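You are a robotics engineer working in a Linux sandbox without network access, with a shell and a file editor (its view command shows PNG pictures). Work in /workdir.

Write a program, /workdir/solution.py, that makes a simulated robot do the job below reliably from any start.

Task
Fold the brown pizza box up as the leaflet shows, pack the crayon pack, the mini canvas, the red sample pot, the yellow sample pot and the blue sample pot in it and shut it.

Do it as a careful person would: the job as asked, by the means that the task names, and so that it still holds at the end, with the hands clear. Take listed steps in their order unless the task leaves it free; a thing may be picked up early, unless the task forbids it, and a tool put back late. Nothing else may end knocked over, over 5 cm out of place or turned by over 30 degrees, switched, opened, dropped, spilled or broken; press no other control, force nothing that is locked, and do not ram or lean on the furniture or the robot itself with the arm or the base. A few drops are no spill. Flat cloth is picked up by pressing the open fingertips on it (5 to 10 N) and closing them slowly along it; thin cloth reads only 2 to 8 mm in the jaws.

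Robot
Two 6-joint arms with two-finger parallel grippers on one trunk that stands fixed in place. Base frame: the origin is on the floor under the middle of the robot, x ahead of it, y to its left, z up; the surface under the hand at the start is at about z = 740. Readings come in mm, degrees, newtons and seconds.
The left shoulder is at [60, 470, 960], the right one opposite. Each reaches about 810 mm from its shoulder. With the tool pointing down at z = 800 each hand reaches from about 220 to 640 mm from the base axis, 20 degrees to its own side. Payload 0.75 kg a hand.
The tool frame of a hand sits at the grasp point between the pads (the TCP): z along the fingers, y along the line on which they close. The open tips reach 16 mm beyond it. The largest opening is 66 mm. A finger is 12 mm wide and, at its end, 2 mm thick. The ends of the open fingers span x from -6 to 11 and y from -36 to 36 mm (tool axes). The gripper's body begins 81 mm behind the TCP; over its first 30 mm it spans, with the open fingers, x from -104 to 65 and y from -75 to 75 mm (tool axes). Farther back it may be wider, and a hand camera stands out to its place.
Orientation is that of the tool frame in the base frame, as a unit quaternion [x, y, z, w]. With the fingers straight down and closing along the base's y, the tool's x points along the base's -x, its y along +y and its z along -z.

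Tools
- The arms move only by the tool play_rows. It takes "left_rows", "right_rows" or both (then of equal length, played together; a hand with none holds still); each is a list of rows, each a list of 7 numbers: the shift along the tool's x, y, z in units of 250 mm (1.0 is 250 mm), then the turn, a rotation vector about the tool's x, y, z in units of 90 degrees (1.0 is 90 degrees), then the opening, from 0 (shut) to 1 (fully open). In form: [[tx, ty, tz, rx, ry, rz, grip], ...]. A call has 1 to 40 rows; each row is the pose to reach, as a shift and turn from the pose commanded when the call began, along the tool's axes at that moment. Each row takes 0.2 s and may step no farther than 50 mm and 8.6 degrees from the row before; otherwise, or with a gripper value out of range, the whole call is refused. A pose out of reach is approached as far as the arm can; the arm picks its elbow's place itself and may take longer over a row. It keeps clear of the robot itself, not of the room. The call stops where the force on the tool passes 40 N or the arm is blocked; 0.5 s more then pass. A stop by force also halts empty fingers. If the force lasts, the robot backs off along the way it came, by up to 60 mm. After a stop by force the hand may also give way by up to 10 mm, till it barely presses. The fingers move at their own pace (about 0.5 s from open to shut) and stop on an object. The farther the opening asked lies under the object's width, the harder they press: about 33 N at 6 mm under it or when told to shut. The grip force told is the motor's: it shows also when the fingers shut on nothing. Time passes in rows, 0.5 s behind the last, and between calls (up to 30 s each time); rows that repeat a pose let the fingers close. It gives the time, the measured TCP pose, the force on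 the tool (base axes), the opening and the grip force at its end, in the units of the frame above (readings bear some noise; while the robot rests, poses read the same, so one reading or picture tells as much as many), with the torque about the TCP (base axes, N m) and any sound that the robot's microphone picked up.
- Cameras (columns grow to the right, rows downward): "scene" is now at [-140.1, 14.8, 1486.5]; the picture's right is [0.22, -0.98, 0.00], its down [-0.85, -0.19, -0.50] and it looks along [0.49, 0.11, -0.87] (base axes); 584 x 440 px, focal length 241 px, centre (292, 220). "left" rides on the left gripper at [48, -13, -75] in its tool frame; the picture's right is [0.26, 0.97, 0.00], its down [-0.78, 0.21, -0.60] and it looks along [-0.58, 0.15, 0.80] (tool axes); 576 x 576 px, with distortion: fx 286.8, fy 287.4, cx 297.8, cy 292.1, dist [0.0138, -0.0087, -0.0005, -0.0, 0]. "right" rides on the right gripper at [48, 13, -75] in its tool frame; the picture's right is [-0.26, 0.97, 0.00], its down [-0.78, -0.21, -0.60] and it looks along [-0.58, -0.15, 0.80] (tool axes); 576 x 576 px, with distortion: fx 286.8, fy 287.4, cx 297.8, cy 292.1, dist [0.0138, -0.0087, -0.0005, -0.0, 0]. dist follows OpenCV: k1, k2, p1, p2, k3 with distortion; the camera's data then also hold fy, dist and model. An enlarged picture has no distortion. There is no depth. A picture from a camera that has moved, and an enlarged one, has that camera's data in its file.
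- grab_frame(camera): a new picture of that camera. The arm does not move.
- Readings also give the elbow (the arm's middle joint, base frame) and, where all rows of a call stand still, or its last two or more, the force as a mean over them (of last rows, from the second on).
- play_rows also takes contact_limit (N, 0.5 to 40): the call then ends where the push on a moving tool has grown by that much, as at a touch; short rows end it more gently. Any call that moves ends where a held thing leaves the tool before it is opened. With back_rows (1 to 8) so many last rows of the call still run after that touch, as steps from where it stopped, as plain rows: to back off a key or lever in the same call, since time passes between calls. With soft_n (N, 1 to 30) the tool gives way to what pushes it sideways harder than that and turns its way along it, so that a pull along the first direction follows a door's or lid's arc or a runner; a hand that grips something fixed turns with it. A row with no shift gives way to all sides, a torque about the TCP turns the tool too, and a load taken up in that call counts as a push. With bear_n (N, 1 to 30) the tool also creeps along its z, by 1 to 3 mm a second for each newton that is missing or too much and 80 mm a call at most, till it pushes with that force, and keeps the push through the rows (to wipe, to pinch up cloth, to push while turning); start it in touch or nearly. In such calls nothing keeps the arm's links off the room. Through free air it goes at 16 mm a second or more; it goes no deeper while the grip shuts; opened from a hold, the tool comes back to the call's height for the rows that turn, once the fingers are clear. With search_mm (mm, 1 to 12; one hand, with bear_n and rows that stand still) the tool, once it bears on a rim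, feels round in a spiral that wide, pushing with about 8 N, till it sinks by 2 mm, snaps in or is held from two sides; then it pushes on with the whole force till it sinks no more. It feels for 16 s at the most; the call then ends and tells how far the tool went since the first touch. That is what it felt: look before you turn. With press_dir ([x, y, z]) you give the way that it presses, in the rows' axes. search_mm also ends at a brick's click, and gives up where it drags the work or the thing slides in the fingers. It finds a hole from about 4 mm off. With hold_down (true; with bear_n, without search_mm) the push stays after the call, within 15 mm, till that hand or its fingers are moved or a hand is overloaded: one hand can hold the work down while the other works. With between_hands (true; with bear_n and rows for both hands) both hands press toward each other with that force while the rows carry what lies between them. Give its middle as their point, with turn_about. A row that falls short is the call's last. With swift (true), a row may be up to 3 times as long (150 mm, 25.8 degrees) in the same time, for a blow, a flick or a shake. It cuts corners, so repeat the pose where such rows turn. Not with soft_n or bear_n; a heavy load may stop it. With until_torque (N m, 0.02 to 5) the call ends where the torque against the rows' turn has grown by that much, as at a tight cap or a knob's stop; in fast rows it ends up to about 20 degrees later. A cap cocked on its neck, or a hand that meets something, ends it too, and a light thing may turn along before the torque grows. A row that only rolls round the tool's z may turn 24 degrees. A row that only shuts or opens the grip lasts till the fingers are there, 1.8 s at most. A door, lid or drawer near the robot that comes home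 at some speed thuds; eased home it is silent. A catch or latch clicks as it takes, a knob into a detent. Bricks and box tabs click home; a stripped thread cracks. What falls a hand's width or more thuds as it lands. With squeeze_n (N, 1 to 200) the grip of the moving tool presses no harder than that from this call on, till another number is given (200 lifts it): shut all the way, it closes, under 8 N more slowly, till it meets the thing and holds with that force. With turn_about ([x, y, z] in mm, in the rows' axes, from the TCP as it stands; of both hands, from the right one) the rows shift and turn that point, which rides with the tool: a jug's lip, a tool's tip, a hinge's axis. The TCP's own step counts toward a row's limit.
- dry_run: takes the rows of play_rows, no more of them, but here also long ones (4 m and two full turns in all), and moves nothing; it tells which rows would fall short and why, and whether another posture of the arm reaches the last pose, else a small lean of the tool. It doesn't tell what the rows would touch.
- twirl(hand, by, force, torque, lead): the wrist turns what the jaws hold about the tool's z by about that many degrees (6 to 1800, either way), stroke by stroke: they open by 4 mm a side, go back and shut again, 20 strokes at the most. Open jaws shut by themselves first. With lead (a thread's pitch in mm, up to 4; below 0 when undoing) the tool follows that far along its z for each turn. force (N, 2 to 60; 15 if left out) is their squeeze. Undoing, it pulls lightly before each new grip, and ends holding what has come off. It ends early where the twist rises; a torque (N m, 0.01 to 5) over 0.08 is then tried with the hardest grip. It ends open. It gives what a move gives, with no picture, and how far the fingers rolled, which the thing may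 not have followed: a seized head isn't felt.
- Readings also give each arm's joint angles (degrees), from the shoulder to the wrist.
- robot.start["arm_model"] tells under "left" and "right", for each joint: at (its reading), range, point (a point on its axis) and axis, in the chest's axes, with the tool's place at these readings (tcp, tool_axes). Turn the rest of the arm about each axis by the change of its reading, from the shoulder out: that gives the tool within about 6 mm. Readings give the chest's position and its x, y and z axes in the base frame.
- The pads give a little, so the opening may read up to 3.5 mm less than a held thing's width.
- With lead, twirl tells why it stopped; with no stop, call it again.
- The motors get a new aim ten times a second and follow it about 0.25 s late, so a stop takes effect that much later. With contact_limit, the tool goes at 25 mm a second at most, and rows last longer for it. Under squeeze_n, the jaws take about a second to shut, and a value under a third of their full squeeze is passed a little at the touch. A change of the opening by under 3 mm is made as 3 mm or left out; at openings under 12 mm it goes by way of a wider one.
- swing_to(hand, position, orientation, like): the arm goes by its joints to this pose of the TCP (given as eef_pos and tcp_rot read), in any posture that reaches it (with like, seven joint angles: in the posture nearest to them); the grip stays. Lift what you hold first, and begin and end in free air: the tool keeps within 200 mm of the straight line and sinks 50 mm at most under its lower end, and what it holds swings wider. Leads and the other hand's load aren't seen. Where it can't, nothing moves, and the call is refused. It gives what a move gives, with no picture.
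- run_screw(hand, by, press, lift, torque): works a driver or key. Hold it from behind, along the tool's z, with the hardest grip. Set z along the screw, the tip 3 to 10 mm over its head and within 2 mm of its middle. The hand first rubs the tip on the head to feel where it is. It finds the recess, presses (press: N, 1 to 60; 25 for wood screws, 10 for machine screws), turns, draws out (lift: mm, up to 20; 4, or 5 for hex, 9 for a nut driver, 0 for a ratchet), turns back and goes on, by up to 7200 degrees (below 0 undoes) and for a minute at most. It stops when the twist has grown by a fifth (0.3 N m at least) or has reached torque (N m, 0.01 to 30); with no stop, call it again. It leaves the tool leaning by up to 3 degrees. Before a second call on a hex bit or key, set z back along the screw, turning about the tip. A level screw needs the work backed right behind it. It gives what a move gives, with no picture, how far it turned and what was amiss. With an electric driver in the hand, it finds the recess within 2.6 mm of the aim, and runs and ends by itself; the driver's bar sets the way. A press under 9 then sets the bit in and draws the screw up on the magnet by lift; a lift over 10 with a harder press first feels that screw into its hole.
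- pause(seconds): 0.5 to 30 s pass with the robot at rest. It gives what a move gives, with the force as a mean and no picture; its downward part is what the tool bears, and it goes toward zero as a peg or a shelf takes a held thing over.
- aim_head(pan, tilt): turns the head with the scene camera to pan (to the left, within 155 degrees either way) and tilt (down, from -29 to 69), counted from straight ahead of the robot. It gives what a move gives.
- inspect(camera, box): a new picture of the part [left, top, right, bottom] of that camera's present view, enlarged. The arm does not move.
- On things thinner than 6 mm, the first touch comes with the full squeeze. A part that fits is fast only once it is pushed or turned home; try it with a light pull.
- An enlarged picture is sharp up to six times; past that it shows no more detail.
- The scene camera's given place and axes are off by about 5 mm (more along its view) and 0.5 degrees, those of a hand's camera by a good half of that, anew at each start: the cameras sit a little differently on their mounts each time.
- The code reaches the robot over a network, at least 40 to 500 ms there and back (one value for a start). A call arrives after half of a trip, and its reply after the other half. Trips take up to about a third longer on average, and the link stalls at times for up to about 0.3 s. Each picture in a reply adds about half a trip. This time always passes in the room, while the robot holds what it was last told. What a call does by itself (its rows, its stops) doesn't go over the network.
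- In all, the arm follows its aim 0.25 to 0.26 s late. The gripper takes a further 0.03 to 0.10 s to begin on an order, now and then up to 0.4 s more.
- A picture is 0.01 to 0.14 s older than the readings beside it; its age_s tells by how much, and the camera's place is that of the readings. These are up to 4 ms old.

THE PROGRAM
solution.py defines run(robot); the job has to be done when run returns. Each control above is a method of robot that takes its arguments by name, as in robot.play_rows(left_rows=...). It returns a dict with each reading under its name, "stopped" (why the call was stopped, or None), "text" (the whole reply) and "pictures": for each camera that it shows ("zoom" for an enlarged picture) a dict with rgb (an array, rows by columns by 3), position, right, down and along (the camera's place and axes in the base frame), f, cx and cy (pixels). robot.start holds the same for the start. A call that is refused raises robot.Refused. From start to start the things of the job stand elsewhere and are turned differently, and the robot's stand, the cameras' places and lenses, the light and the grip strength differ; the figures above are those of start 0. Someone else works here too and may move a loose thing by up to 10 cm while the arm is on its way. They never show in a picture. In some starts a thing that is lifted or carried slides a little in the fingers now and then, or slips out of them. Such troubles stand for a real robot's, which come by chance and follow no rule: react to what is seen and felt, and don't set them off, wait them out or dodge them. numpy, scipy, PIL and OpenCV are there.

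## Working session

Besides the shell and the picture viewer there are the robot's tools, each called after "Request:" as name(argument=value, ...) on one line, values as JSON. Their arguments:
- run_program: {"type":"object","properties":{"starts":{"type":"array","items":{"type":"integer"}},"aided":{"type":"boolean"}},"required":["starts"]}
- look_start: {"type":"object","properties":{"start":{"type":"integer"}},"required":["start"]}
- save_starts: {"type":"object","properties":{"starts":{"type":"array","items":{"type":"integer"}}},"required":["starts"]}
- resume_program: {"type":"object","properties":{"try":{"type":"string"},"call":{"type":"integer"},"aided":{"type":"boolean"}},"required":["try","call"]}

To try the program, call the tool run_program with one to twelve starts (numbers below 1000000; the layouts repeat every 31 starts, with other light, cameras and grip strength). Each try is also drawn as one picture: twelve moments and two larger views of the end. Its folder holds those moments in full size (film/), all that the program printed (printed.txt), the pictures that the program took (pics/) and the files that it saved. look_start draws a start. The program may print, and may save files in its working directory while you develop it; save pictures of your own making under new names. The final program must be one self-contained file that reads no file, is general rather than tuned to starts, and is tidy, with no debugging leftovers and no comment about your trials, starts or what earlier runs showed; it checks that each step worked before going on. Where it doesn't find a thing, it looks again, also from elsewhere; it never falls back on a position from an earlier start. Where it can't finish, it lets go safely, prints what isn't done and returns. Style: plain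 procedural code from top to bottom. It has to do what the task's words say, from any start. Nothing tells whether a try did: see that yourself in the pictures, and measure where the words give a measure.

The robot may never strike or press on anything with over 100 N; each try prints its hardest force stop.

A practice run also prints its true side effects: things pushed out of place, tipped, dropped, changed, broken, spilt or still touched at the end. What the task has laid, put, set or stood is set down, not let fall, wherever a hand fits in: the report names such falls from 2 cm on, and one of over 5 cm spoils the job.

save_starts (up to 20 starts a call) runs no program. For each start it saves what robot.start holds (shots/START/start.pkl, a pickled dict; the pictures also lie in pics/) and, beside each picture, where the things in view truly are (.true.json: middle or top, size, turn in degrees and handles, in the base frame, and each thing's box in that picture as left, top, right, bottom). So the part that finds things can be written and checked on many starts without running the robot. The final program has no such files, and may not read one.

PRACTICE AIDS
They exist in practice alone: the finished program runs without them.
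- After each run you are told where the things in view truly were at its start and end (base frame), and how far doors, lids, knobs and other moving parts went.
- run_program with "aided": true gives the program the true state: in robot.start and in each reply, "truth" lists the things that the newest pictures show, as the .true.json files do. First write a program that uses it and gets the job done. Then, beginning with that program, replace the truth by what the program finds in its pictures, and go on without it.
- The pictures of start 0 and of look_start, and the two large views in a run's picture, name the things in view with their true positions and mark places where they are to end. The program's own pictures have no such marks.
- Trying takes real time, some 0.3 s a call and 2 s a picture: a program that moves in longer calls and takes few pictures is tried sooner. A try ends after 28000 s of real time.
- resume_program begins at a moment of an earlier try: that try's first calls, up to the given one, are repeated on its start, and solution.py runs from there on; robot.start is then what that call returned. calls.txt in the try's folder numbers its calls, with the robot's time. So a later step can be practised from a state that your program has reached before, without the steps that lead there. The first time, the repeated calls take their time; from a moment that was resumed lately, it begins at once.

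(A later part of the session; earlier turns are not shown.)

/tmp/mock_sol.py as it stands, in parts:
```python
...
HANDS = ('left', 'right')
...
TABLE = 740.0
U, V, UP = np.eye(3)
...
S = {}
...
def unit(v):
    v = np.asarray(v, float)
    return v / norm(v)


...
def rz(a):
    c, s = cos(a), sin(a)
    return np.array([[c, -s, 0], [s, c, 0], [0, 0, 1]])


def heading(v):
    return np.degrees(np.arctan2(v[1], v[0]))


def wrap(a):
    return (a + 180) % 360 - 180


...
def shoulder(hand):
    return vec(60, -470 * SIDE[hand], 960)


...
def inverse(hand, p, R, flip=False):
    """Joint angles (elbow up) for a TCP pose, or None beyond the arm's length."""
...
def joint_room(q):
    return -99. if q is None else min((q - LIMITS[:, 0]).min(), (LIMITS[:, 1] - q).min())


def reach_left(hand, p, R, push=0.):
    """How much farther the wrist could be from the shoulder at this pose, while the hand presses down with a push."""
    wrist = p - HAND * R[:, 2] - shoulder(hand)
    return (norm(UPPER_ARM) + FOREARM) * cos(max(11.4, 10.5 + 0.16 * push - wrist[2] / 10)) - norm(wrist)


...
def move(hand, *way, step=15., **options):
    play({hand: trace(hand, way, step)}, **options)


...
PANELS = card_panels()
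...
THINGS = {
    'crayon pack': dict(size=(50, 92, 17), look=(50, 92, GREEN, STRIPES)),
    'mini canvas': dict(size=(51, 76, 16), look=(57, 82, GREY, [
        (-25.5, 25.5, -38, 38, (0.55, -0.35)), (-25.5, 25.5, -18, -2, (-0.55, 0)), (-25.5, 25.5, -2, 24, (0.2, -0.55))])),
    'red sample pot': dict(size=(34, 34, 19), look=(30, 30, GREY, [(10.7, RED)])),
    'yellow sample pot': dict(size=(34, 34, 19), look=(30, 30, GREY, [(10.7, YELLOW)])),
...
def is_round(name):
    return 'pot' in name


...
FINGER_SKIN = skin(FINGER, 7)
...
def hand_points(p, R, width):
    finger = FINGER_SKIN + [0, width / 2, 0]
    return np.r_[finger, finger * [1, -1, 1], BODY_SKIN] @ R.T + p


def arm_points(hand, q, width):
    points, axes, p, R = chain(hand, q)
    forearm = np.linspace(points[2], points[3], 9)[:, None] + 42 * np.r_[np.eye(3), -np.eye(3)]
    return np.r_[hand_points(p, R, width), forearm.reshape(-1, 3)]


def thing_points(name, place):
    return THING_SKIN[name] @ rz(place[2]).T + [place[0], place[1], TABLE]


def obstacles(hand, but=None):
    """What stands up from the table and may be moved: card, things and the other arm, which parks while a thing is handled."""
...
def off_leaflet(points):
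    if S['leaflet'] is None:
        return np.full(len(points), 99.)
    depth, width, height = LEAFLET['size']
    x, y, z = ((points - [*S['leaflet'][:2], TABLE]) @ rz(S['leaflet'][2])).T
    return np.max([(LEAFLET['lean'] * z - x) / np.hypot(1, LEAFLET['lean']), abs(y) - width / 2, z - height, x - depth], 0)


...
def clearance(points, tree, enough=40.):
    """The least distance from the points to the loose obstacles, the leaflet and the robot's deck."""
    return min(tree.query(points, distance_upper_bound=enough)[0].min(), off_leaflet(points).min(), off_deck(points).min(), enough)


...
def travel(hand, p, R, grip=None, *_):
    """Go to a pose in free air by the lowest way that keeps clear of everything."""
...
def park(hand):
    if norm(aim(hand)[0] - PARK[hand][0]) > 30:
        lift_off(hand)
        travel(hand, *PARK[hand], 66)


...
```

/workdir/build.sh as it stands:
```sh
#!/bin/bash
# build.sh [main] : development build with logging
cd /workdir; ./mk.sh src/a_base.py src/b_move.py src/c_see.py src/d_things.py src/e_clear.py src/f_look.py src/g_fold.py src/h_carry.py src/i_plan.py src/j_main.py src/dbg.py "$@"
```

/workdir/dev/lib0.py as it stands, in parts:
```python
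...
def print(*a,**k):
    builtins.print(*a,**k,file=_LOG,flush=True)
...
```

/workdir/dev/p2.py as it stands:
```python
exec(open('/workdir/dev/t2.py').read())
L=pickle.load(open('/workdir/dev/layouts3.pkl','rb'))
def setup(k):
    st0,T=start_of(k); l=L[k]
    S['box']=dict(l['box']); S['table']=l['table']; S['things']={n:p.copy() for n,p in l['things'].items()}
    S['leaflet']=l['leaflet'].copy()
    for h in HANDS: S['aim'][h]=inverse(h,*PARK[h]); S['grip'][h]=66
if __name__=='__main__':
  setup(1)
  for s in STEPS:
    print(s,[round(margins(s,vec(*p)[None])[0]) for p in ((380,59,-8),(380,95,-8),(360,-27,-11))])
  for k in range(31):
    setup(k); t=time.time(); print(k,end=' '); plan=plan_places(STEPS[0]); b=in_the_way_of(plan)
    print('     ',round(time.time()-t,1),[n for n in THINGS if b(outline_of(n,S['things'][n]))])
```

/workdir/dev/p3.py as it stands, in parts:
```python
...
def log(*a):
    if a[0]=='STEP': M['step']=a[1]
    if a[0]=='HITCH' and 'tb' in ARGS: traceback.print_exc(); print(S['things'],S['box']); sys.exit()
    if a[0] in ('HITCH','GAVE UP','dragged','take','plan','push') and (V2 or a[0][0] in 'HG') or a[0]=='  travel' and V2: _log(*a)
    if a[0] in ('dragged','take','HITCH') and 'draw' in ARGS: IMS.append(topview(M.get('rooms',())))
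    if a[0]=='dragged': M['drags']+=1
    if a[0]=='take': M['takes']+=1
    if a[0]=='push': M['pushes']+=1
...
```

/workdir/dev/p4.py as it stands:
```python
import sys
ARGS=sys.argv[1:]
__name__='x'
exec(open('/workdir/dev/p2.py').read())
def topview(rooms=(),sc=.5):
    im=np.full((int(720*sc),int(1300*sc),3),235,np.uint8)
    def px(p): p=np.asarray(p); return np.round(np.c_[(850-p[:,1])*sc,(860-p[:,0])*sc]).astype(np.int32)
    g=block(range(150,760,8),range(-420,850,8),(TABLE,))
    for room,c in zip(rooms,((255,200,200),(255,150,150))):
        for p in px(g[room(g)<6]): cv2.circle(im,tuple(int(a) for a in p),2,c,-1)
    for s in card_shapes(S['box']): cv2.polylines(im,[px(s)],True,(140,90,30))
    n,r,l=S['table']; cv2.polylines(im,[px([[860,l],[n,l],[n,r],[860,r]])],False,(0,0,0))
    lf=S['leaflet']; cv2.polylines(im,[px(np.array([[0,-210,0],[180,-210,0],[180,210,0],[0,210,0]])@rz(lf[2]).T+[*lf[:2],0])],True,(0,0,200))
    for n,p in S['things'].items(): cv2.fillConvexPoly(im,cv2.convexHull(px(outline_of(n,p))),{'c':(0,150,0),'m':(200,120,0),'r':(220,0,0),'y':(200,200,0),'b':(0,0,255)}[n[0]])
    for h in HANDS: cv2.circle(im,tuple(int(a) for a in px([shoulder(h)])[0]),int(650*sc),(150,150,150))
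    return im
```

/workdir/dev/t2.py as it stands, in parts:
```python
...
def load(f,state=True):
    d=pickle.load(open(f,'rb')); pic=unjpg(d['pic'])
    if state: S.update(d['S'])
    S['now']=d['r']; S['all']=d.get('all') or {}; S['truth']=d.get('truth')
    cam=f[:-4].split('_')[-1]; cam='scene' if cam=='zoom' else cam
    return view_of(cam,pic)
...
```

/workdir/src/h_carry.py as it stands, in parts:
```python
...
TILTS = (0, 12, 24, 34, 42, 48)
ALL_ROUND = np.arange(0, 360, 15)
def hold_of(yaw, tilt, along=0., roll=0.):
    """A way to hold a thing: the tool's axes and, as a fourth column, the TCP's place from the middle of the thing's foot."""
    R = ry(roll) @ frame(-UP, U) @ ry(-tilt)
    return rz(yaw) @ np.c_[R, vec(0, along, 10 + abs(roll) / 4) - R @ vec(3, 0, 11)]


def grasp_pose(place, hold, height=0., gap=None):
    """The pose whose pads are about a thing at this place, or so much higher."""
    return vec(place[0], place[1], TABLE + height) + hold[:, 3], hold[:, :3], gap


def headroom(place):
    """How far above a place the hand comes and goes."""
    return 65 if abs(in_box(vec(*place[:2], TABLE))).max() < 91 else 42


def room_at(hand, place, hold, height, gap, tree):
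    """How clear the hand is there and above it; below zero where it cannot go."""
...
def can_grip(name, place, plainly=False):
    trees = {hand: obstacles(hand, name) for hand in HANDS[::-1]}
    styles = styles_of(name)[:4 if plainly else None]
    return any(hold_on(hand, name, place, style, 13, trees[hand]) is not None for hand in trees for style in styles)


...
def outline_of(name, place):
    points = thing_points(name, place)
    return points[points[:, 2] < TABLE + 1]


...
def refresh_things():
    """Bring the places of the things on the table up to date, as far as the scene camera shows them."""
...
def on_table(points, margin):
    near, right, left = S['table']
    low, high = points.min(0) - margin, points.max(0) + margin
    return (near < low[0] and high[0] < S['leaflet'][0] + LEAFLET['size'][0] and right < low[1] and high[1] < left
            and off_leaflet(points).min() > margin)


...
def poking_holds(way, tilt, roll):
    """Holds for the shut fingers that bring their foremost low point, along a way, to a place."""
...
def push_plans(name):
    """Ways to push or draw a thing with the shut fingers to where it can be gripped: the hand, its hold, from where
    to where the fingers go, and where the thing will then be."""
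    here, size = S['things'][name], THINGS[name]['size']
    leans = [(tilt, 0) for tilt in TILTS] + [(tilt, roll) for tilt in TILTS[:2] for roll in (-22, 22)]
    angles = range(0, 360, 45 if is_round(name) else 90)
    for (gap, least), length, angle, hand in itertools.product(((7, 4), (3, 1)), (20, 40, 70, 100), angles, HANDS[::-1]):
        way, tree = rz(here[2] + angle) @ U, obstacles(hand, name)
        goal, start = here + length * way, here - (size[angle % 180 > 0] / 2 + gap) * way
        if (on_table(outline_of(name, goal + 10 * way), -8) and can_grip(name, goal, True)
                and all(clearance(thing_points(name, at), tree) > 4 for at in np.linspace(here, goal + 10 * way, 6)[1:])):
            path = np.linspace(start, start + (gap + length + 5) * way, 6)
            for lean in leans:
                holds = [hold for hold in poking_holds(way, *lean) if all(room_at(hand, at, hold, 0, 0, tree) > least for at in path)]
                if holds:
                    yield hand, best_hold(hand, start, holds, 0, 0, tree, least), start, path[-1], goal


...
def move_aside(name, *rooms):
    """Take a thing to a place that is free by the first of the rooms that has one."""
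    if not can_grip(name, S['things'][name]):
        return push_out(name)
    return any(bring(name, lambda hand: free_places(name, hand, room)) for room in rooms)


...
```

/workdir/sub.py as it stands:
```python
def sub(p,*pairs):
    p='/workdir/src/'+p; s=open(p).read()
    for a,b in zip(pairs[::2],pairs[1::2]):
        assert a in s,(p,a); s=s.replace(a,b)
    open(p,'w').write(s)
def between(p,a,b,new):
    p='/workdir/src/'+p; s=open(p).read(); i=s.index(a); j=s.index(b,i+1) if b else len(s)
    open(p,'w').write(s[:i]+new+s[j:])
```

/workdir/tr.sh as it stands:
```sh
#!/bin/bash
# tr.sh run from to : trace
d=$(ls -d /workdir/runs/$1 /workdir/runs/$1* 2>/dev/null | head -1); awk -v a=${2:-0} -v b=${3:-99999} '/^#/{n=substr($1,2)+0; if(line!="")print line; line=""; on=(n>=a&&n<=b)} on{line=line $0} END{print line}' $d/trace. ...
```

```bash
cd /workdir; python3 - <<'E'
exec(open('/workdir/sub.py').read())
sub('h_carry.py','''    for (gap, least), length, angle, hand in itertools.product(((7, 4), (3, 1)), (20, 40, 70, 100), angles, HANDS[::-1]):
''','''    for plainly, (gap, least), length, angle, hand in itertools.product((True, False), ((7, 4), (3, 1)), (20, 40, 70, 100), angles, HANDS[::-1]):
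''','can_grip(name, goal, True)','can_grip(name, goal, plainly)')
E
./build.sh; for k in 5 11; do timeout 200 python3 -u dev/p3.py $k v 2>&1 | grep -v ^plan | cut -c1-250 | head -20 & done; wait;  cat > /tmp/d29.py <<'E'
import sys
sys.argv=['x']
__name__='x'
exec(open('/workdir/dev/p4.py').read())
from PIL import Image
ims=[]
for k in (5,11,3,13):
    setup(k); print(S['things'],S['table'],S['leaflet'],S['box']); ims.append(topview(sc=.5))
Image.fromarray(np.vstack([np.hstack(ims[:2]),np.hstack(ims[2:])])).save('/workdir/pics/a.png')
E
python3 /tmp/d29.py
```

```text
take red sample pot right height 0.0 width 34 tilt 0.0 off 0.0 to [430.0 -292.0 0.0]
take mini canvas right height -0.0 width 51 tilt 0.0 off 0.0 to [274.0 -292.0 90.0]
take blue sample pot right height 0.0 width 34 tilt 0.0 off 0.0 to [538.0 -220.0 0.0]
  travel left None 0 13 need 4.0 got 7.0
dragged (right left) [300.0 1.0 -10.0] [385.0 -40.0 0.0] [385.0 -40.0 0.0]
dragged (right left) [385.0 -40.0 0.0] [355.0 -40.0 0.0] [355.0 -40.0 0.0]
dragged (right left) [355.0 -40.0 0.0] [365.0 -40.0 -4.0] [365.0 -40.0 -4.0]
  travel left None 0 20 need -0.64 got 5.1
take mini canvas right height 0.0 width 51 tilt 0.0 off 0.0 to [333.7 0.3 86.0]
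take red sample pot right height -0.0 width 34 tilt 0.0 off 0.0 to [413.9 -85.5 86.0]
take yellow sample pot right height 0.0 width 34 tilt 0.0 off 0.0 to [419.4 -35.8 86.0]
take blue sample pot right height 0.0 width 34 tilt 0.0 off 0.0 to [398.4 7.8 86.0]
push crayon pack right [667.0 -168.0 68.0] [677.5 -142.0 68.0] [667.0 -168.0 68.0] [-0.6 -0.5 0.6 5.2 -0.3 0.9 0.4 23.0 -0.7 0.0 -0.7 23.1]
take crayon pack right height -0.0 width 50 tilt 15.6 off 30.0 to [335.6 -74.0 86.0]
11 cpu 25 min 20.1 drags 3 takes 8 pushes 1 [] {}
take mini canvas right height -0.0 width 51 tilt 0.0 off 0.0 to [310.0 -224.0 -45.5]
take yellow sample pot right height 0.0 width 34 tilt 0.0 off 0.0 to [526.0 -200.0 0.0]
take mini canvas right height 0.0 width 51 tilt 0.0 off 0.0 to [286.0 -248.0 90.0]
dragged (right left) [304.0 65.0 5.0] [385.0 40.0 -4.0] [385.0 40.0 -4.0]
dragged (right left) [385.0 40.0 -4.0] [360.0 -35.0 -4.0] [360.0 -35.0 -4.0]
take mini canvas right height 0.0 width 51 tilt 0.0 off 0.0 to [328.7 5.3 86.0]
take red sample pot right height 0.0 width 34 tilt 0.0 off 0.0 to [408.9 -80.5 86.0]
take yellow sample pot right height -0.0 width 34 tilt 0.0 off 0.0 to [414.4 -30.8 86.0]
take blue sample pot right height 0.0 width 34 tilt 0.0 off 0.0 to [393.4 12.8 86.0]
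HITCH pack the crayon pack cannot be taken
HITCH pack the crayon pack cannot be taken
HITCH pack the crayon pack cannot be taken
dragged (right) [360.0 -35.0 -4.0] [340.0 -35.0 -4.0] [340.0 -35.0 -4.0]
HITCH pack the crayon pack cannot be taken
HITCH pack the crayon pack cannot be taken
HITCH pack the crayon pack cannot be taken
HITCH pack the crayon pack cannot be taken
dragged (right) [340.0 -35.0 -4.0] [320.0 -35.0 -4.0] [320.0 -35.0 -4.0]
HITCH pack the crayon pack cannot be taken
HITCH pack the crayon pack cannot be taken
{'crayon pack': array([ 632., -126., -135.]), 'mini canvas': array([ 334., -164.,   35.]), 'red sample pot': array([ 471., -211., -159.]), 'yellow sample pot': array([ 509., -146.,   15.]), 'blue sample pot': array([ 569., -238., -107.])} (np.float64(236.0), np.float64(-286.0), np.float64(584.0)) [544.5 174.8  -4.5] {'x': 304.0, 'y': 65.0, 'yaw': 5.0}
{'crayon pack': array([ 667., -168.,   68.]), 'mini canvas': array([ 333., -280.,  -79.]), 'red sample pot': array([ 315., -168.,  174.]), 'yellow sample pot': array([ 517., -102.,   90.]), 'blue sample pot': array([ 465., -207.,  -10.])} (np.float64(240.0), np.float64(-330.0), np.float64(540.0)) [537.8 156.7   5.5] {'x': 300.0, 'y': 1.0, 'yaw': -10.0}
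{'crayon pack': array([ 404., -132.,  -93.]), 'mini canvas': array([ 262., -110.,   91.]), 'red sample pot': array([ 404., -192.,   -1.]), 'yellow sample pot': array([ 517., -152., -113.]), 'blue sample pot': array([529.,  -8.,  -5.])} (np.float64(220.0), np.float64(-224.0), np.float64(646.0)) [579.7 242.3   3.5] {'x': 381.0, 'y': 171.0, 'yaw': 9.0}
{'crayon pack': array([ 452., -137., -114.]), 'mini canvas': array([ 228., -153., -170.]), 'red sample pot': array([ 359., -177.,   63.]), 'yellow sample pot': array([ 553., -248., -142.]), 'blue sample pot': array([ 545., -173.,  -96.])} (np.float64(222.0), np.float64(-282.0), np.float64(588.0)) [557. 159.  -4.] {'x': 319.0, 'y': 113.0, 'yaw': -11.0}
```

View /workdir/pics/a.png

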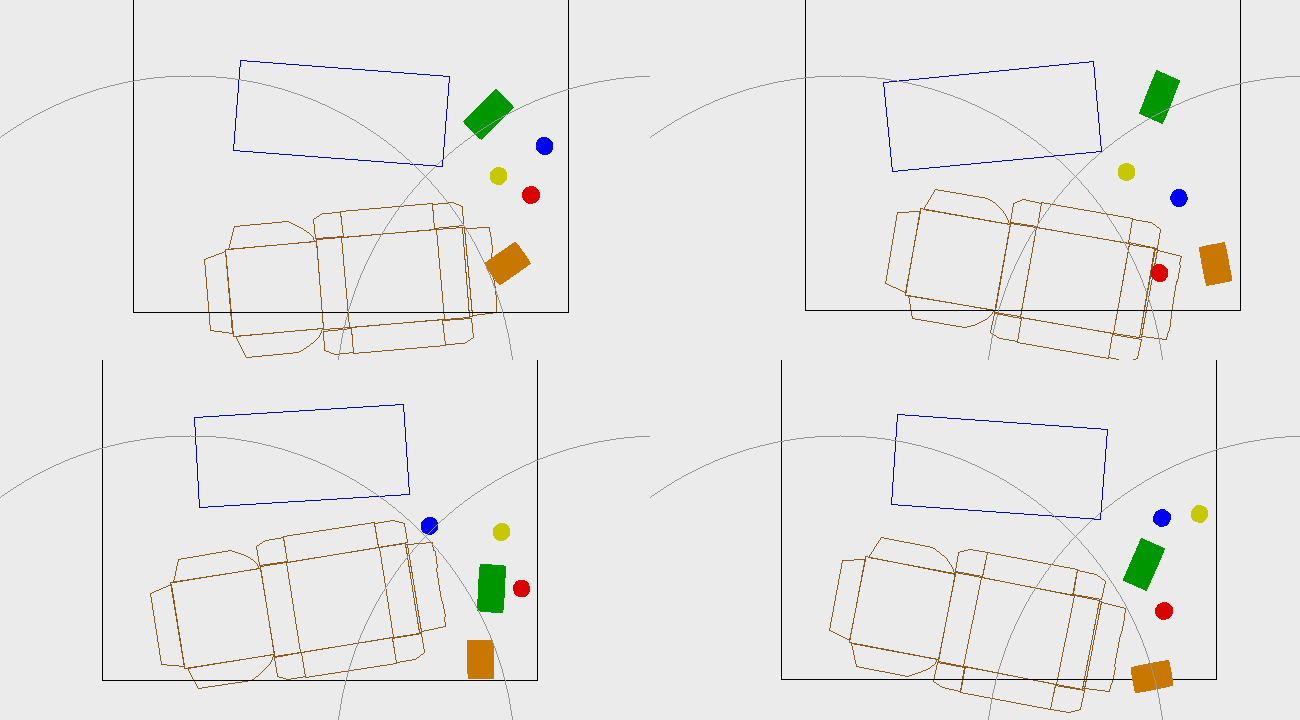

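```bash
cd /workdir; python3 - <<'E'
exec(open('/workdir/sub.py').read())
between('h_carry.py','def poking_holds(','def move_aside(', '''def poking_hold(way, yaw, tilt, roll):
    """A hold for the shut fingers that brings their foremost low point, along a way, to a place."""
    hold = hold_of(yaw, tilt, 0, roll)
    points = hand_points(hold[:, 3], hold[:, :3], 0)
    sink = points[:, 2].min() - 5
    hold[:, 3] -= sink * UP + (points[points[:, 2] < sink + 16] @ way).max() * way
    return hold


def push_path(hand, start, end, tree, least):
    """Places and holds that take the shut fingers from one place to another just over the table, or None."""
    places, way = np.linspace(start, end, 6), unit(end - start)
    leans = [(tilt, last, 0) for tilt in TILTS for last in (tilt, tilt / 2)] + [(0, 0, -22), (0, 0, 22)]
    for tilt, last, roll in leans[1:]:
        for yaw in sorted(ALL_ROUND, key=lambda yaw: abs(wrap(yaw - heading(start - shoulder(hand)) - 90))):
            path = ((at, poking_hold(way, yaw, angle, roll)) for at, angle in zip(places, np.linspace(tilt, last, 6)))
            path = list(itertools.takewhile(lambda point: room_at(hand, *point, 0, 0, tree) > least, path))
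            if len(path) == 6:
                return path


def push_plans(name):
    """Ways to push or draw a thing to where it can be gripped: the hand, its path and where the thing will then be."""
    here, size = S['things'][name], THINGS[name]['size']
    angles = range(0, 360, 45 if is_round(name) else 90)
    for plainly, (gap, least), length, angle in itertools.product((True, False), ((7, 4), (3, 1)), (20, 40, 70, 100, 130), angles):
        way = rz(here[2] + angle) @ U
        goal, start = here + length * way, here - (size[angle % 180 > 0] / 2 + gap) * way
        for hand in HANDS[::-1] if on_table(outline_of(name, goal + 10 * way), -8) and can_grip(name, goal, plainly) else ():
            tree = obstacles(hand, name)
            if all(clearance(thing_points(name, at), tree) > 4 for at in np.linspace(here, goal + 10 * way, 6)[1:]):
                path = push_path(hand, start, start + (gap + length + 5) * way, tree, least)
                if path:
                    yield hand, path, goal


def push_out(name):
    """Push a thing that cannot be gripped where it is to where it can. Gives False if there is no way."""
    for hand, path, goal in push_plans(name):
        log('push', name, hand, S['things'][name], goal, path[0][0], path[0][1][:, 2], path[-1][1][:, 2])
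        way = unit(path[-1][0] - path[0][0])
        park(HANDS[hand == 'left'])
        travel(hand, *grasp_pose(*path[0], headroom(path[0][0]), 0))
        move(hand, grasp_pose(*path[0], 20), step=10, squeeze_n=200)
        move(hand, grasp_pose(*path[0]), step=5)
        move(hand, *[grasp_pose(*point) + (2 * way,) for point in path[1:]], step=5)
        S['things'][name] = goal
        move(hand, grasp_pose(path[-1][0] - 5 * way, path[-1][1], 8), grasp_pose(*path[-1], headroom(goal)), step=10)
        park(hand)
        refresh_things()
        return True
    return False


''')
E
./build.sh; for k in 5 11 29 3; do timeout 250 python3 -u dev/p3.py $k v 2>&1 | grep -v '^plan\|^dragg\|travel' | cut -c1-250 | head -12 > /tmp/o$k.txt & done; wait; cat /tmp/o{5,11,29,3}.txt
```

```text
take mini canvas right height -0.0 width 51 tilt 0.0 off 0.0 to [310.0 -224.0 -45.5]
take yellow sample pot right height 0.0 width 34 tilt 0.0 off 0.0 to [526.0 -200.0 0.0]
take mini canvas right height 0.0 width 51 tilt 0.0 off 0.0 to [286.0 -248.0 90.0]
take mini canvas right height 0.0 width 51 tilt 0.0 off 0.0 to [328.7 5.3 86.0]
take red sample pot right height 0.0 width 34 tilt 0.0 off 0.0 to [408.9 -80.5 86.0]
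take yellow sample pot right height -0.0 width 34 tilt 0.0 off 0.0 to [414.4 -30.8 86.0]
take blue sample pot right height 0.0 width 34 tilt 0.0 off 0.0 to [393.4 12.8 86.0]
HITCH pack the crayon pack cannot be taken
HITCH pack the crayon pack cannot be taken
HITCH pack the crayon pack cannot be taken
HITCH pack the crayon pack cannot be taken
HITCH pack the crayon pack cannot be taken
take red sample pot right height 0.0 width 34 tilt 0.0 off 0.0 to [430.0 -292.0 0.0]
take mini canvas right height -0.0 width 51 tilt 0.0 off 0.0 to [274.0 -292.0 90.0]
take blue sample pot right height 0.0 width 34 tilt 0.0 off 0.0 to [538.0 -220.0 0.0]
take mini canvas right height 0.0 width 51 tilt 0.0 off 0.0 to [333.7 0.3 86.0]
take red sample pot right height -0.0 width 34 tilt 0.0 off 0.0 to [413.9 -85.5 86.0]
take yellow sample pot right height 0.0 width 34 tilt 0.0 off 0.0 to [419.4 -35.8 86.0]
take blue sample pot right height 0.0 width 34 tilt 0.0 off 0.0 to [398.4 7.8 86.0]
push crayon pack right [667.0 -168.0 68.0] [640.8 -232.9 68.0] [677.5 -142.0 68.0] [0.6 0.4 -0.7] [0.4 0.2 -0.9]
take crayon pack right height 0.0 width 50 tilt 24.0 off 0.0 to [339.0 -68.3 86.0]
11 cpu 57 min 20.0 drags 3 takes 8 pushes 1 [] {}
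take crayon pack right height 0.0 width 50 tilt 0.0 off 0.0 to [322.0 -224.0 90.0]
take crayon pack right height 0.0 width 50 tilt 0.0 off 0.0 to [296.1 -54.6 78.0]
take red sample pot right height -0.0 width 34 tilt 0.0 off 0.0 to [372.1 -76.9 78.0]
take yellow sample pot right height 0.0 width 34 tilt 0.0 off 0.0 to [384.5 -28.4 78.0]
take blue sample pot right height 0.0 width 34 tilt 0.0 off 0.0 to [369.7 17.7 78.0]
push mini canvas right [221.0 -218.0 12.0] [260.1 -209.7 12.0] [193.1 -223.9 12.0] [-0.4 0.0 -0.9] [-0.4 0.0 -0.9]
take mini canvas right height -0.0 width 51 tilt 0.0 off 0.0 to [304.6 19.2 78.0]
29 cpu 61 min 19.4 drags 4 takes 6 pushes 1 [] {}
take crayon pack right height 0.0 width 50 tilt 24.0 off 0.0 to [262.0 -186.0 90.0]
take mini canvas right height 0.0 width 51 tilt 12.0 off 0.0 to [586.0 -162.0 -24.6]
take crayon pack right height 0.0 width 50 tilt 0.0 off 0.0 to [355.6 -84.0 86.0]
take mini canvas right height 0.0 width 51 tilt 12.0 off 0.0 to [353.7 -9.7 86.0]
take red sample pot right height 0.0 width 34 tilt 0.0 off 0.0 to [433.9 -95.5 86.0]
take yellow sample pot right height 0.0 width 34 tilt 0.0 off 0.0 to [439.4 -45.8 86.0]
push blue sample pot right [529.0 -8.0 -5.0] [520.3 -107.6 -5.0] [531.1 15.9 -5.0] [0.2 0.7 -0.7] [0.2 0.7 -0.7]
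take blue sample pot right height 0.0 width 34 tilt 0.0 off 0.0 to [418.4 -2.2 86.0]
3 cpu 64 min 19.2 drags 2 takes 7 pushes 1 [] {}
```

```bash
cd /workdir; cat > /tmp/d29.py <<'E'
import sys
sys.argv=['x']
__name__='x'
exec(open('/workdir/dev/p4.py').read())
setup(5); name='crayon pack'
for n in list(S['things']):
    if n!=name: del S['things'][n]
S['box']=dict(x=360.,y=-35.,yaw=-4.,**{n:90. for n in PANELS if n not in('base','back','lid')}); S['box']['back']=28.
here=S['things'][name]; size=THINGS[name]['size']
tree=obstacles('right',name)
def why(hand,place,hold,height,gap):
    out=[]
    for rise in (0,22,42):
        p,R,_=grasp_pose(place,hold,height+rise); q=inverse(hand,p,R)
        if q is None: return None
        pts=arm_points(hand,q,gap)
        out.append((reach_left(hand,p,R),joint_room(q),q[4],off_leaflet(pts).min(),clearance(pts,tree),pts[2*len(FINGER_SKIN):,2].min()-TABLE))
    return np.min(out,0),q
for angle in (0,90,180,270):
    way=rz(here[2]+angle)@U; start=here-(size[angle%180>0]/2+3)*way
    print(angle,way,start,[(l,can_grip(name,here+l*way,True),can_grip(name,here+l*way), round(clearance(thing_points(name,here+(l+10)*way),tree))) for l in (20,40,70,100,130)])
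    best=[]
    for tilt in TILTS+(54,):
        for yaw in ALL_ROUND:
            w=why('right',start,poking_hold(way,yaw,tilt,0),0,0)
            if w and w[0][0]>-15: print('  ',tilt,yaw,w[0].round())
E
python3 /tmp/d29.py
```

```text
0 [-0.7 -0.7  0. ] [ 651.8 -106.2 -135. ] [(20, False, False, 40), (40, False, True, 40), (70, True, True, 40), (100, True, True, 40), (130, True, True, 40)]
   34 105 [-13.  -5.  49. -15. -15.  43.]
   34 120 [-7. -1. 43. -1. -1. 43.]
   34 135 [-10.  -3.  46.   1.   1.  43.]
   42 105 [ -4.   0.  34. -17. -17.  30.]
   42 120 [ 4.  3. 26.  1.  1. 30.]
   42 135 [ 2.  2. 30. 13. 13. 30.]
   48 105 [ -0.   2.  26. -18. -18.  20.]
   48 120 [ 8.  4. 16.  1.  1. 20.]
   48 135 [ 5.  3. 22. 20. 20. 20.]
   48 150 [-14.  -3.  38.  25.  25.  20.]
90 [ 0.7 -0.7  0. ] [ 597.4  -91.4 -135. ] [(20, False, False, 40), (40, False, False, 40), (70, False, False, 40), (100, False, False, 40), (130, False, False, 40)]
   24 90 [ 2.  3. 58. -2. -2. 59.]
   24 105 [14.  7. 50. -2. -2. 59.]
   24 120 [ 19.   8.  46. -13. -13.  59.]
   24 135 [ 18.   8.  47. -10. -10.  59.]
   24 150 [11.  6. 52. -9. -9. 59.]
   24 165 [ -1.   1.  61. -13. -13.  59.]
   34 75 [-2.  1. 60. -5. -5. 43.]
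   34 90 [22.  9. 45. 10. 10. 43.]
   34 105 [39. 13. 33.  7.  7. 43.]
   34 120 [47. 14. 26.  2.  2. 43.]
   34 135 [46. 14. 27.  8.  8. 43.]
   34 150 [36. 12. 35.  7.  7. 43.]
   34 165 [19.  8. 47.  8.  8. 43.]
   34 180 [-5. -0. 63. -1. -1. 43.]
   42 75 [ 4.  3. 55.  3.  3. 30.]
   42 90 [33. 11. 38. 16. 16. 30.]
   42 105 [54. 15. 24. 14. 14. 30.]
   42 120 [64. 16. 13. 15. 15. 30.]
   42 135 [64. 16. 14. 24. 24. 30.]
   42 150 [52. 14. 26. 21. 21. 30.]
   42 165 [31. 10. 41. 25. 25. 30.]
   42 180 [ 2.  2. 57. 15. 15. 30.]
   48 75 [ 5.  3. 54.  8.  8. 20.]
   48 90 [38. 11. 37. 18. 18. 20.]
   48 105 [62. 15. 21. 22. 21. 20.]
   48 120 [73. 17.  6. 27. 27. 20.]
   48 135 [73. 17.  9. 34. 27. 20.]
   48 150 [60. 15. 23. 31. 31. 20.]
   48 165 [36. 11. 39. 27. 27. 20.]
   48 180 [ 4.  3. 56. 25. 25. 20.]
   54 75 [ 4.  3. 54.  9.  9.  9.]
   54 90 [40. 11. 37. 24. 20.  9.]
   54 105 [66. 15. 22. 33. 20.  9.]
   54 120 [80. 17.  8. 38. 18.  9.]
   54 135 [82. 17.  9. 25.  9.  9.]
   54 150 [73. 16. 22.  8.  7.  9.]
   54 165 [52. 13. 34. -6. -6.  9.]
   54 180 [22.  7. 49. -5. -5.  9.]
180 [0.7 0.7 0. ] [ 612.2 -145.8 -135. ] [(20, False, False, 11), (40, False, False, -4), (70, False, False, -27), (100, False, False, -30), (130, False, False, -29)]
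   12 90 [-5.  1. 70. 33. 33. 76.]
   12 105 [-0.  3. 66. 35. 35. 76.]
   12 120 [ 1.  4. 65. 36. 36. 76.]
   12 135 [ 0.  3. 66. 23. 23. 76.]
   12 150 [-4.  1. 70. 16. 16. 76.]
   12 165 [-11.  -4.  77.  15.  15.  76.]
   24 60 [-4. -1. 71. 11. 11. 59.]
   24 75 [15.  7. 57. 22. 22. 59.]
   24 90 [31. 12. 48. 34. 34. 59.]
   24 105 [41. 14. 42. 41. 40. 59.]
   24 120 [44. 15. 39. 51. 40. 59.]
   24 135 [41. 14. 41. 43. 40. 59.]
   24 150 [32. 12. 47. 41. 40. 59.]
   24 165 [17.  8. 57. 42. 40. 59.]
   24 180 [-2.  1. 69. 44. 40. 59.]
   34 60 [ 2.  3. 65.  4.  4. 43.]
   34 75 [30. 11. 49. 22. 22. 43.]
   34 90 [52. 15. 35. 36. 36. 43.]
   34 105 [67. 18. 25. 47. 40. 43.]
   34 120 [72. 19. 21. 61. 40. 43.]
   34 135 [67. 18. 25. 62. 40. 43.]
   34 150 [54. 16. 35. 63. 40. 43.]
   34 165 [33. 11. 48. 67. 40. 43.]
   34 180 [ 5.  4. 63. 69. 40. 43.]
   42 60 [ 3.  3. 63.  4.  4. 30.]
   42 75 [38. 12. 45. 21. 21. 30.]
   42 90 [65. 17. 30. 37. 37. 30.]
   42 105 [83. 20. 16. 50. 40. 30.]
   42 120 [90. 21.  7. 68. 40. 30.]
   42 135 [83. 20. 16. 78. 40. 30.]
   42 150 [67. 17. 29. 82. 40. 30.]
   42 165 [40. 12. 44. 87. 40. 30.]
   42 180 [ 7.  4. 61. 89. 40. 30.]
   48 60 [ 2.  2. 63.  5.  5. 20.]
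   48 75 [40. 11. 45. 20. 20. 20.]
   48 90 [71. 17. 29. 37. 37. 20.]
   48 105 [92. 20. 15. 53. 40. 20.]
   48 120 [99. -2.  1. 72. 40. 20.]
   48 135 [92. 20. 14. 90. 40. 20.]
   48 150 [73. 17. 29. 96. 40. 20.]
   48 165 [ 43.  12.  44. 102.  40.  20.]
   48 180 [  6.   4.  61. 102.  40.  20.]
   54 60 [-1.  1. 63.  3.  3.  9.]
   54 75 [38. 10. 46. 17. 17.  9.]
   54 90 [71. 16. 31. 35. 31.  9.]
   54 105 [93. 19. 17. 53. 35.  9.]
   54 120 [101.  -4.   8.  73.  36.   9.]
   54 135 [93. 19. 17. 96. 40.  9.]
   54 150 [72. 16. 31. 99. 40.  9.]
   54 165 [ 40.  10.  46. 100.  40.   9.]
   54 180 [ -0.   2.  63. 100.  40.   9.]
270 [-0.7  0.7  0. ] [ 666.6 -160.6 -135. ] [(20, False, False, 15), (40, False, False, 2), (70, False, False, -18), (100, False, False, -22), (130, False, False, -22)]
   24 105 [-10.  -4.  59.  51.  40.  59.]
   24 120 [-7. -2. 57. 59. 40. 59.]
   24 135 [-11.  -6.  62.  51.  40.  59.]
   34 90 [ 4.  3. 44. 50. 40. 43.]
   34 105 [16.  7. 35. 59. 40. 43.]
   34 120 [19.  8. 33. 72. 40. 43.]
   34 135 [14.  6. 38. 70. 40. 43.]
   34 150 [-1.  1. 50. 70. 40. 43.]
   42 75 [-7. -1. 50. 38. 38. 30.]
   42 90 [17.  7. 33. 55. 40. 30.]
   42 105 [31. 10. 21. 67. 40. 30.]
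   42 120 [35. 11. 18. 82. 40. 30.]
   42 135 [28.  9. 27. 89. 40. 30.]
   42 150 [11.  5. 40. 89. 40. 30.]
   48 75 [-3.  1. 46. 40. 40. 20.]
   48 90 [23.  8. 28. 59. 40. 20.]
   48 105 [40. 11. 13. 72. 40. 20.]
   48 120 [44. 12.  8. 88. 40. 20.]
   48 135 [ 36.  10.  21. 102.  40.  20.]
   48 150 [ 17.   6.  37. 103.  40.  20.]
   54 90 [ 10.   4.  23. 101.  40.   9.]
   54 105 [ 29.   8.   7. 108.  40.   9.]
   54 120 [ 37.  10.   8. 115.  40.   9.]
   54 135 [ 34.   9.  21. 122.  40.   9.]
   54 150 [ 19.   6.  36. 110.  40.   9.]
   54 165 [-15.  -3.  54. 109.  40.   9.]
```

```bash
cd /workdir; grep -n "slid\|slide" runs/08[3456]_*/log.txt | cut -c1-220 | head -30; sed -n '/^def slide/,/^def move_aside/p' old/src_086/h_carry.py
```

```text
runs/086_start65/log.txt:65:#80 188s slide crayon pack right [401.0 -128.0 267.5] [-15.0 0.0 0.0]
runs/086_start68/log.txt:116:#184 449s slide yellow sample pot right [480.6 -60.4 0.0] [0.0 -15.0 0.0]
runs/086_start90/log.txt:66:#134 302s slide mini canvas right [260.5 -18.6 0.0] [15.0 0.0 0.0]
runs/086_start91/log.txt:439:#602 1543s slide mini canvas right [223.6 -216.5 13.2] [45.0 0.0 0.0]
runs/086_start91/log.txt:450:#613 1569s slide mini canvas right [234.7 -215.4 12.5] [30.0 0.0 0.0]
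runs/086_start91/log.txt:459:#624 1592s slide mini canvas right [239.6 -214.8 13.2] [15.0 0.0 0.0]
runs/086_start91/log.txt:469:#635 1615s slide mini canvas right [244.4 -215.2 12.5] [15.0 0.0 0.0]
runs/086_start91/log.txt:479:#646 1639s slide mini canvas right [250.2 -214.8 12.5] [15.0 0.0 0.0]
runs/086_start91/log.txt:496:#661 1666s slide mini canvas right [251.6 -213.3 12.5] [15.0 0.0 0.0]
def slide(name):
    """Press on a thing that cannot be gripped where it is, and draw it to where it can."""
    here, top = S['things'][name], THINGS[name]['size'][2] - 5
    shifts = block(np.arange(-150, 151, 15), np.arange(-150, 151, 15), (0,))
    for hand in HANDS[::-1]:
        tree = obstacles(hand, name)
        axes = [R for R in (best_axes(hand, here, ALL_ROUND, tilt, top, 0, tree, 8) for tilt in TILTS) if R is not None]
        for shift in sorted(shifts, key=norm)[1:] if axes else ():
            goal, beyond = here + shift, here + shift + 15 * unit(shift)
            if (on_table(outline_of(name, beyond), 3) and room_at(hand, beyond, axes[0], top, 0, tree) > 5
                    and all(clearance(thing_points(name, here + t * (beyond - here)), tree) > 5 for t in np.linspace(0.15, 1, 6))
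                    and all(any(grasp_axes(hand, name, at, tilt, 13, tree) is not None for tilt in TILTS[:4]) for at in (goal, beyond))):
                park(HANDS[hand == 'left'])
                travel(hand, *grasp_pose(here, axes[0], top + 35, 66))
                log('slide', name, hand, here, shift)
                if look_again(hand, name) < 8:
                    here, push = S['things'][name], -6 * UP
                    move(hand, grasp_pose(here, axes[0], top + 10, 0), grasp_pose(here, axes[0], top - 1, 0) + (push,), step=6, squeeze_n=200)
                    move(hand, grasp_pose(beyond, axes[0], top - 1, 0) + (push + 2 * unit(shift),), step=6)
                    S['things'][name] = beyond
                    move(hand, grasp_pose(beyond, axes[0], top + 5), grasp_pose(beyond, axes[0], top + 35, 66), step=10)
                    look_again(hand, name)
                return True
    return False


def can_grip(name):
    return any(grasp_axes(hand, name, S['things'][name], tilt, 13, obstacles(hand, name)) is not None for hand in HANDS[::-1] for tilt in TILTS)


def move_aside(name, *rooms):
```

```bash
cd /workdir; ls runs | tail -26 | tr '\n' ' '; grep -n "take crayon\|DONE\|GAVE" runs/08*_start36/log.txt runs/08*_start42/log.txt | cut -c1-220; grep -n "spot.*crayon" runs/08*_start36/log.txt | head -3;  grep -n "spot.*crayon" runs/08*_start42/log.txt | head -3; cat dev/layouts*.py 2>/dev/null | head -30; python3 - <<'E'
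import json,glob
for k in (5,36,11,42):
    T=json.load(open(glob.glob(f'/workdir/shots/{k}/pics/*scene*.true.json')[0]))
    T=T if isinstance(T,list) else [v for v in T.values() if isinstance(v,list)][0]
    print(k,[(t['name'][:6],t.get('centre') or t.get('top'),t.get('yaw')) for t in T if isinstance(t,dict) and 'box' not in t['name']])
E
```

```text
080_start4 081_start1 084_start0 084_start13 084_start22 084_start4 084_start8 084_start9 085_start31 085_start33 085_start36 085_start39 085_start40 085_start42 085_start53 085_start57 086_start65 086_start68 086_start72 086_start76 086_start77 086_start78 086_start79 086_start87 086_start90 086_start91 runs/085_start36/log.txt:414:#567 1281s take crayon pack right height 3.8 width 49.0 tilt 0.0 to [335.7 -74.8 86.4]
runs/085_start36/log.txt:460:#645 1454s DONE
runs/085_start42/log.txt:361:#584 1497s take crayon pack right height 2.8 width 49.0 tilt 24.0 to [343.0 -76.6 85.7]
runs/085_start42/log.txt:379:#626 1615s DONE
23:#46 108s spot scene crayon pack 0.91 [629.9 -123.9] 225.7
28:#47 108s spot scene crayon pack 0.91 [629.9 -123.9] 225.7
45:#84 189s spot scene crayon pack 0.91 [629.9 -123.9] 225.0
22:#43 113s spot scene crayon pack 0.95 [662.3 -172.4] 68.9
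27:#44 113s spot scene crayon pack 0.95 [662.8 -172.7] 68.9
44:#81 208s spot scene crayon pack 0.94 [663.1 -172.1] 67.9
5 [('crayon', [632.0, -126.0, 748.0], -135.0), ('mini c', [334.0, -164.0, 749.0], 35.0), ('red sa', [471.0, -211.0, 749.0], -159.0), ('yellow', [509.0, -146.0, 749.0], 15.0), ('blue s', [569.0, -238.0, 749.0], -107.0)]
36 [('crayon', [632.0, -126.0, 748.0], -135.0), ('mini c', [334.0, -164.0, 749.0], 35.0), ('red sa', [471.0, -211.0, 749.0], -159.0), ('yellow', [509.0, -146.0, 749.0], 15.0), ('blue s', [569.0, -238.0, 749.0], -107.0)]
11 [('crayon', [667.0, -168.0, 748.0], 68.0), ('mini c', [333.0, -280.0, 748.0], -79.0), ('red sa', [315.0, -168.0, 751.0], 174.0), ('yellow', [517.0, -102.0, 749.0], 90.0), ('blue s', [465.0, -207.0, 749.0], -10.0)]
42 [('crayon', [667.0, -168.0, 748.0], 68.0), ('mini c', [333.0, -280.0, 748.0], -79.0), ('red sa', [315.0, -168.0, 751.0], 174.0), ('yellow', [517.0, -102.0, 749.0], 90.0), ('blue s', [465.0, -207.0, 749.0], -10.0)]
```

```bash
cd /workdir; sed -n 385,420p runs/085_start36/log.txt | grep -v " see " | cut -c1-200; echo; sed -n 335,363p runs/085_start42/log.txt | grep -v " see " | cut -c1-200; grep -n "def slide\|def nudge\|def draw" old/dev_085.py
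```

```text
#537 1217s spot right blue sample pot 0.87 [568.5 -236.5] 0.0
#540 1223s take blue sample pot right height -0.1 width 32.9 tilt 12.0 to [398.0 7.4 86.4]
#544 1234s   put r err [-0.6 0.1 2.8] tipz 9.6 F [-3.9 -4.5 0.4] g 32.9
#548 1238s spot right blue sample pot 0.85 [398.9 8.5] 0.0
#549 1238s spot scene crayon pack 0.0 [629.9 -123.9] 0.0
#549 1238s spot scene crayon pack 0.49 [454.0 -71.3] 23.2
#549 1238s spot scene mini canvas 0.51 [215.7 -191.6] 319.3
#549 1238s spot scene mini canvas 0.51 [215.7 -191.6] 318.9
#549 1238s plan pack [364.9 -40.6 -3.6] least 45
#549 1238s STEP pack
#551 1238s spot scene crayon pack 0.0 [629.9 -123.9] 0.0
#551 1238s spot scene crayon pack 0.49 [454.0 -71.3] 23.2
#551 1238s spot scene mini canvas 0.51 [215.7 -191.6] 319.3
#551 1238s spot scene mini canvas 0.51 [215.7 -191.6] 318.9
#554 1252s spot right crayon pack 0.86 [630.8 -123.9] 225.7
#558 1261s spot right crayon pack 0.88 [559.3 -195.4] 225.0
#559 1261s spot scene crayon pack 0.24 [550.1 -178.7] 66.4
#559 1261s spot scene crayon pack 0.57 [461.8 -141.7] 268.2
#559 1261s spot scene mini canvas 0.49 [215.7 -191.6] 318.6
#559 1261s spot scene mini canvas 0.49 [215.7 -191.6] 318.6
#559 1261s plan pack [364.9 -40.5 -3.6] least 45
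#559 1261s STEP pack
#561 1261s spot scene crayon pack 0.24 [550.1 -178.7] 66.4
#561 1261s spot scene crayon pack 0.56 [461.8 -141.7] 268.9
#561 1261s spot scene mini canvas 0.49 [215.7 -191.6] 318.6
#561 1261s spot scene mini canvas 0.49 [215.7 -191.6] 318.6
#564 1274s spot right crayon pack 0.87 [558.2 -195.2] 225.4
#567 1281s take crayon pack right height 3.8 width 49.0 tilt 0.0 to [335.7 -74.8 86.4]
#571 1291s   put r err [-0.5 -0.3 -0.3] tipz 9.6 F [0.9 1.0 -0.5] g 49.0
#575 1295s spot right crayon pack 0.85 [334.1 -75.9] 267.1
#576 1295s spot scene mini canvas 0.48 [214.8 -191.7] 318.6
#576 1295s spot scene mini canvas 0.48 [214.8 -191.7] 318.6
#576 1295s plan pack [364.9 -40.6 -3.6] least 45
#576 1295s STEP pack

#548 1410s STEP pack
#550 1410s spot scene crayon pack 0.0 [629.8 -163.6] 123.2
#550 1410s spot scene crayon pack 0.41 [482.5 -131.6] 309.6
#550 1410s spot scene blue sample pot 0.88 [311.2 -296.7] 0.0
#554 1424s spot right blue sample pot 0.86 [310.3 -295.6] 0.0
#557 1432s take blue sample pot right height 1.13 width 32.8 tilt 0.0 to [402.7 -0.8 85.8]
#561 1446s   put r err [-0.2 -0.9 1.0] tipz 8.2 F [3.6 4.7 -1.1] g 32.8
#565 1451s spot right blue sample pot 0.82 [401.3 -2.2] 0.0
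#566 1451s spot scene crayon pack 0.0 [663.1 -172.1] 0.0
#566 1451s spot scene crayon pack 0.56 [778.7 -210.3] -2.5
#566 1451s plan pack [369.1 -48.4 -4.2] least 49
#566 1451s STEP pack
#568 1451s spot scene crayon pack 0.0 [663.1 -172.1] 0.0
#568 1451s spot scene crayon pack 0.56 [778.8 -209.7] -2.5
#571 1466s spot right crayon pack 0.92 [662.3 -172.4] 68.2
#575 1476s spot right crayon pack 0.93 [623.9 -213.2] 68.2
#576 1476s spot scene crayon pack 0.4 [621.7 -188.9] 104.6
#576 1476s spot scene crayon pack 0.57 [734.0 -182.2] 179.6
#576 1476s plan pack [369.1 -48.4 -4.2] least 49
#576 1476s STEP pack
#578 1476s spot scene crayon pack 0.4 [621.7 -188.9] 104.6
#578 1476s spot scene crayon pack 0.57 [734.0 -182.2] 179.6
#581 1489s spot right crayon pack 0.93 [625.0 -212.9] 67.9
#584 1497s take crayon pack right height 2.8 width 49.0 tilt 24.0 to [343.0 -76.6 85.7]
#588 1509s   put r err [-0.8 -0.9 0.2] tipz 10.7 F [0.2 1.8 -0.7] g 49.0
#592 1514s spot right crayon pack 0.83 [341.6 -77.9] 85.7
1724:def slide(name):
```

```bash
cd /workdir; sed -n 116,119p runs/086_start68/log.txt | cut -c1-200; sed -n 65,68p runs/086_start65/log.txt | cut -c1-200;  sed -n 66,69p runs/086_start90/log.txt | cut -c1-200; ./tr.sh 086_start91 602 607;  ./tr.sh 086_start90 134 139; ./tr.sh 085_start36 554 558
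```

```text
#184 449s slide yellow sample pot right [480.6 -60.4 0.0] [0.0 -15.0 0.0]
#185 449s spot right yellow sample pot 0.46 [492.6 -79.5] 0.0
#185 449s spot right yellow sample pot 0.6 [510.0 -69.0] 0.0
#186 449s spot scene yellow sample pot 0.49 [702.6 152.7] 0.0
#80 188s slide crayon pack right [401.0 -128.0 267.5] [-15.0 0.0 0.0]
#81 188s spot right crayon pack 0.82 [403.1 -129.5] 268.6
#85 196s spot right crayon pack 0.82 [371.0 -126.5] 269.3
#88 202s spot right crayon pack 0.81 [371.6 -125.9] 268.9
#134 302s slide mini canvas right [260.5 -18.6 0.0] [15.0 0.0 0.0]
#135 302s spot right mini canvas 0.86 [261.1 -16.5] -0.7
#139 310s spot right mini canvas 0.85 [266.2 -16.4] 0.4
#143 323s spot left mini canvas 0.85 [263.8 -17.0] 0.0
#602 travel r tip [-108.1 -195.1 51.2] err [1.3 -0.4 0.2] F [0.7 0.4 0] g 66.1
#604 slide r tip [-108.6 -195.2 15.5] err [0.2 -1.4 0.5] F [-1 -3.2 13.3] g 0
#605 slide r tip [-50.6 -189.9 10.9] err [-0.6 -3.7 -4.1] F [-0.4 -0.7 0.1] g 0
#606 slide r tip [-50.2 -187 52.3] err [-0.2 -0.7 1.3] F [0.2 0.1 -0.9] g 65.7

#134 travel r tip [-222.6 -244.5 51.6] err [-0.6 -0.6 0.6] F [-2.4 -2.8 -0.2] g 66
#136 slide r tip [-221.6 -243.8 15.2] err [-0.8 -1.7 0.2] F [-0.3 -1 8.7] g 0
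#137 slide r tip [-193.1 -251.7 15.4] err [-0.1 0.2 0.4] F [-2.5 2.5 4.6] g 0
#138 slide r tip [-192.5 -251.5 53] err [0.6 0.5 2] F [-0.8 -1.1 -0.6] g 65.6

#555 slide r tip [275.8 -63.6 21.9] err [0.8 0.1 3.3] F [-2.8 -2.2 8.2] g 0
#556 slide r tip [209.5 -138.3 22.1] err [1.4 0.3 3.6] F [2.2 1.8 6.6] g 0
#557 slide r tip [208.1 -139.1 53.1] err [0 -0.5 -1.4] F [0.5 -0.4 -0.9] g 65.5
```

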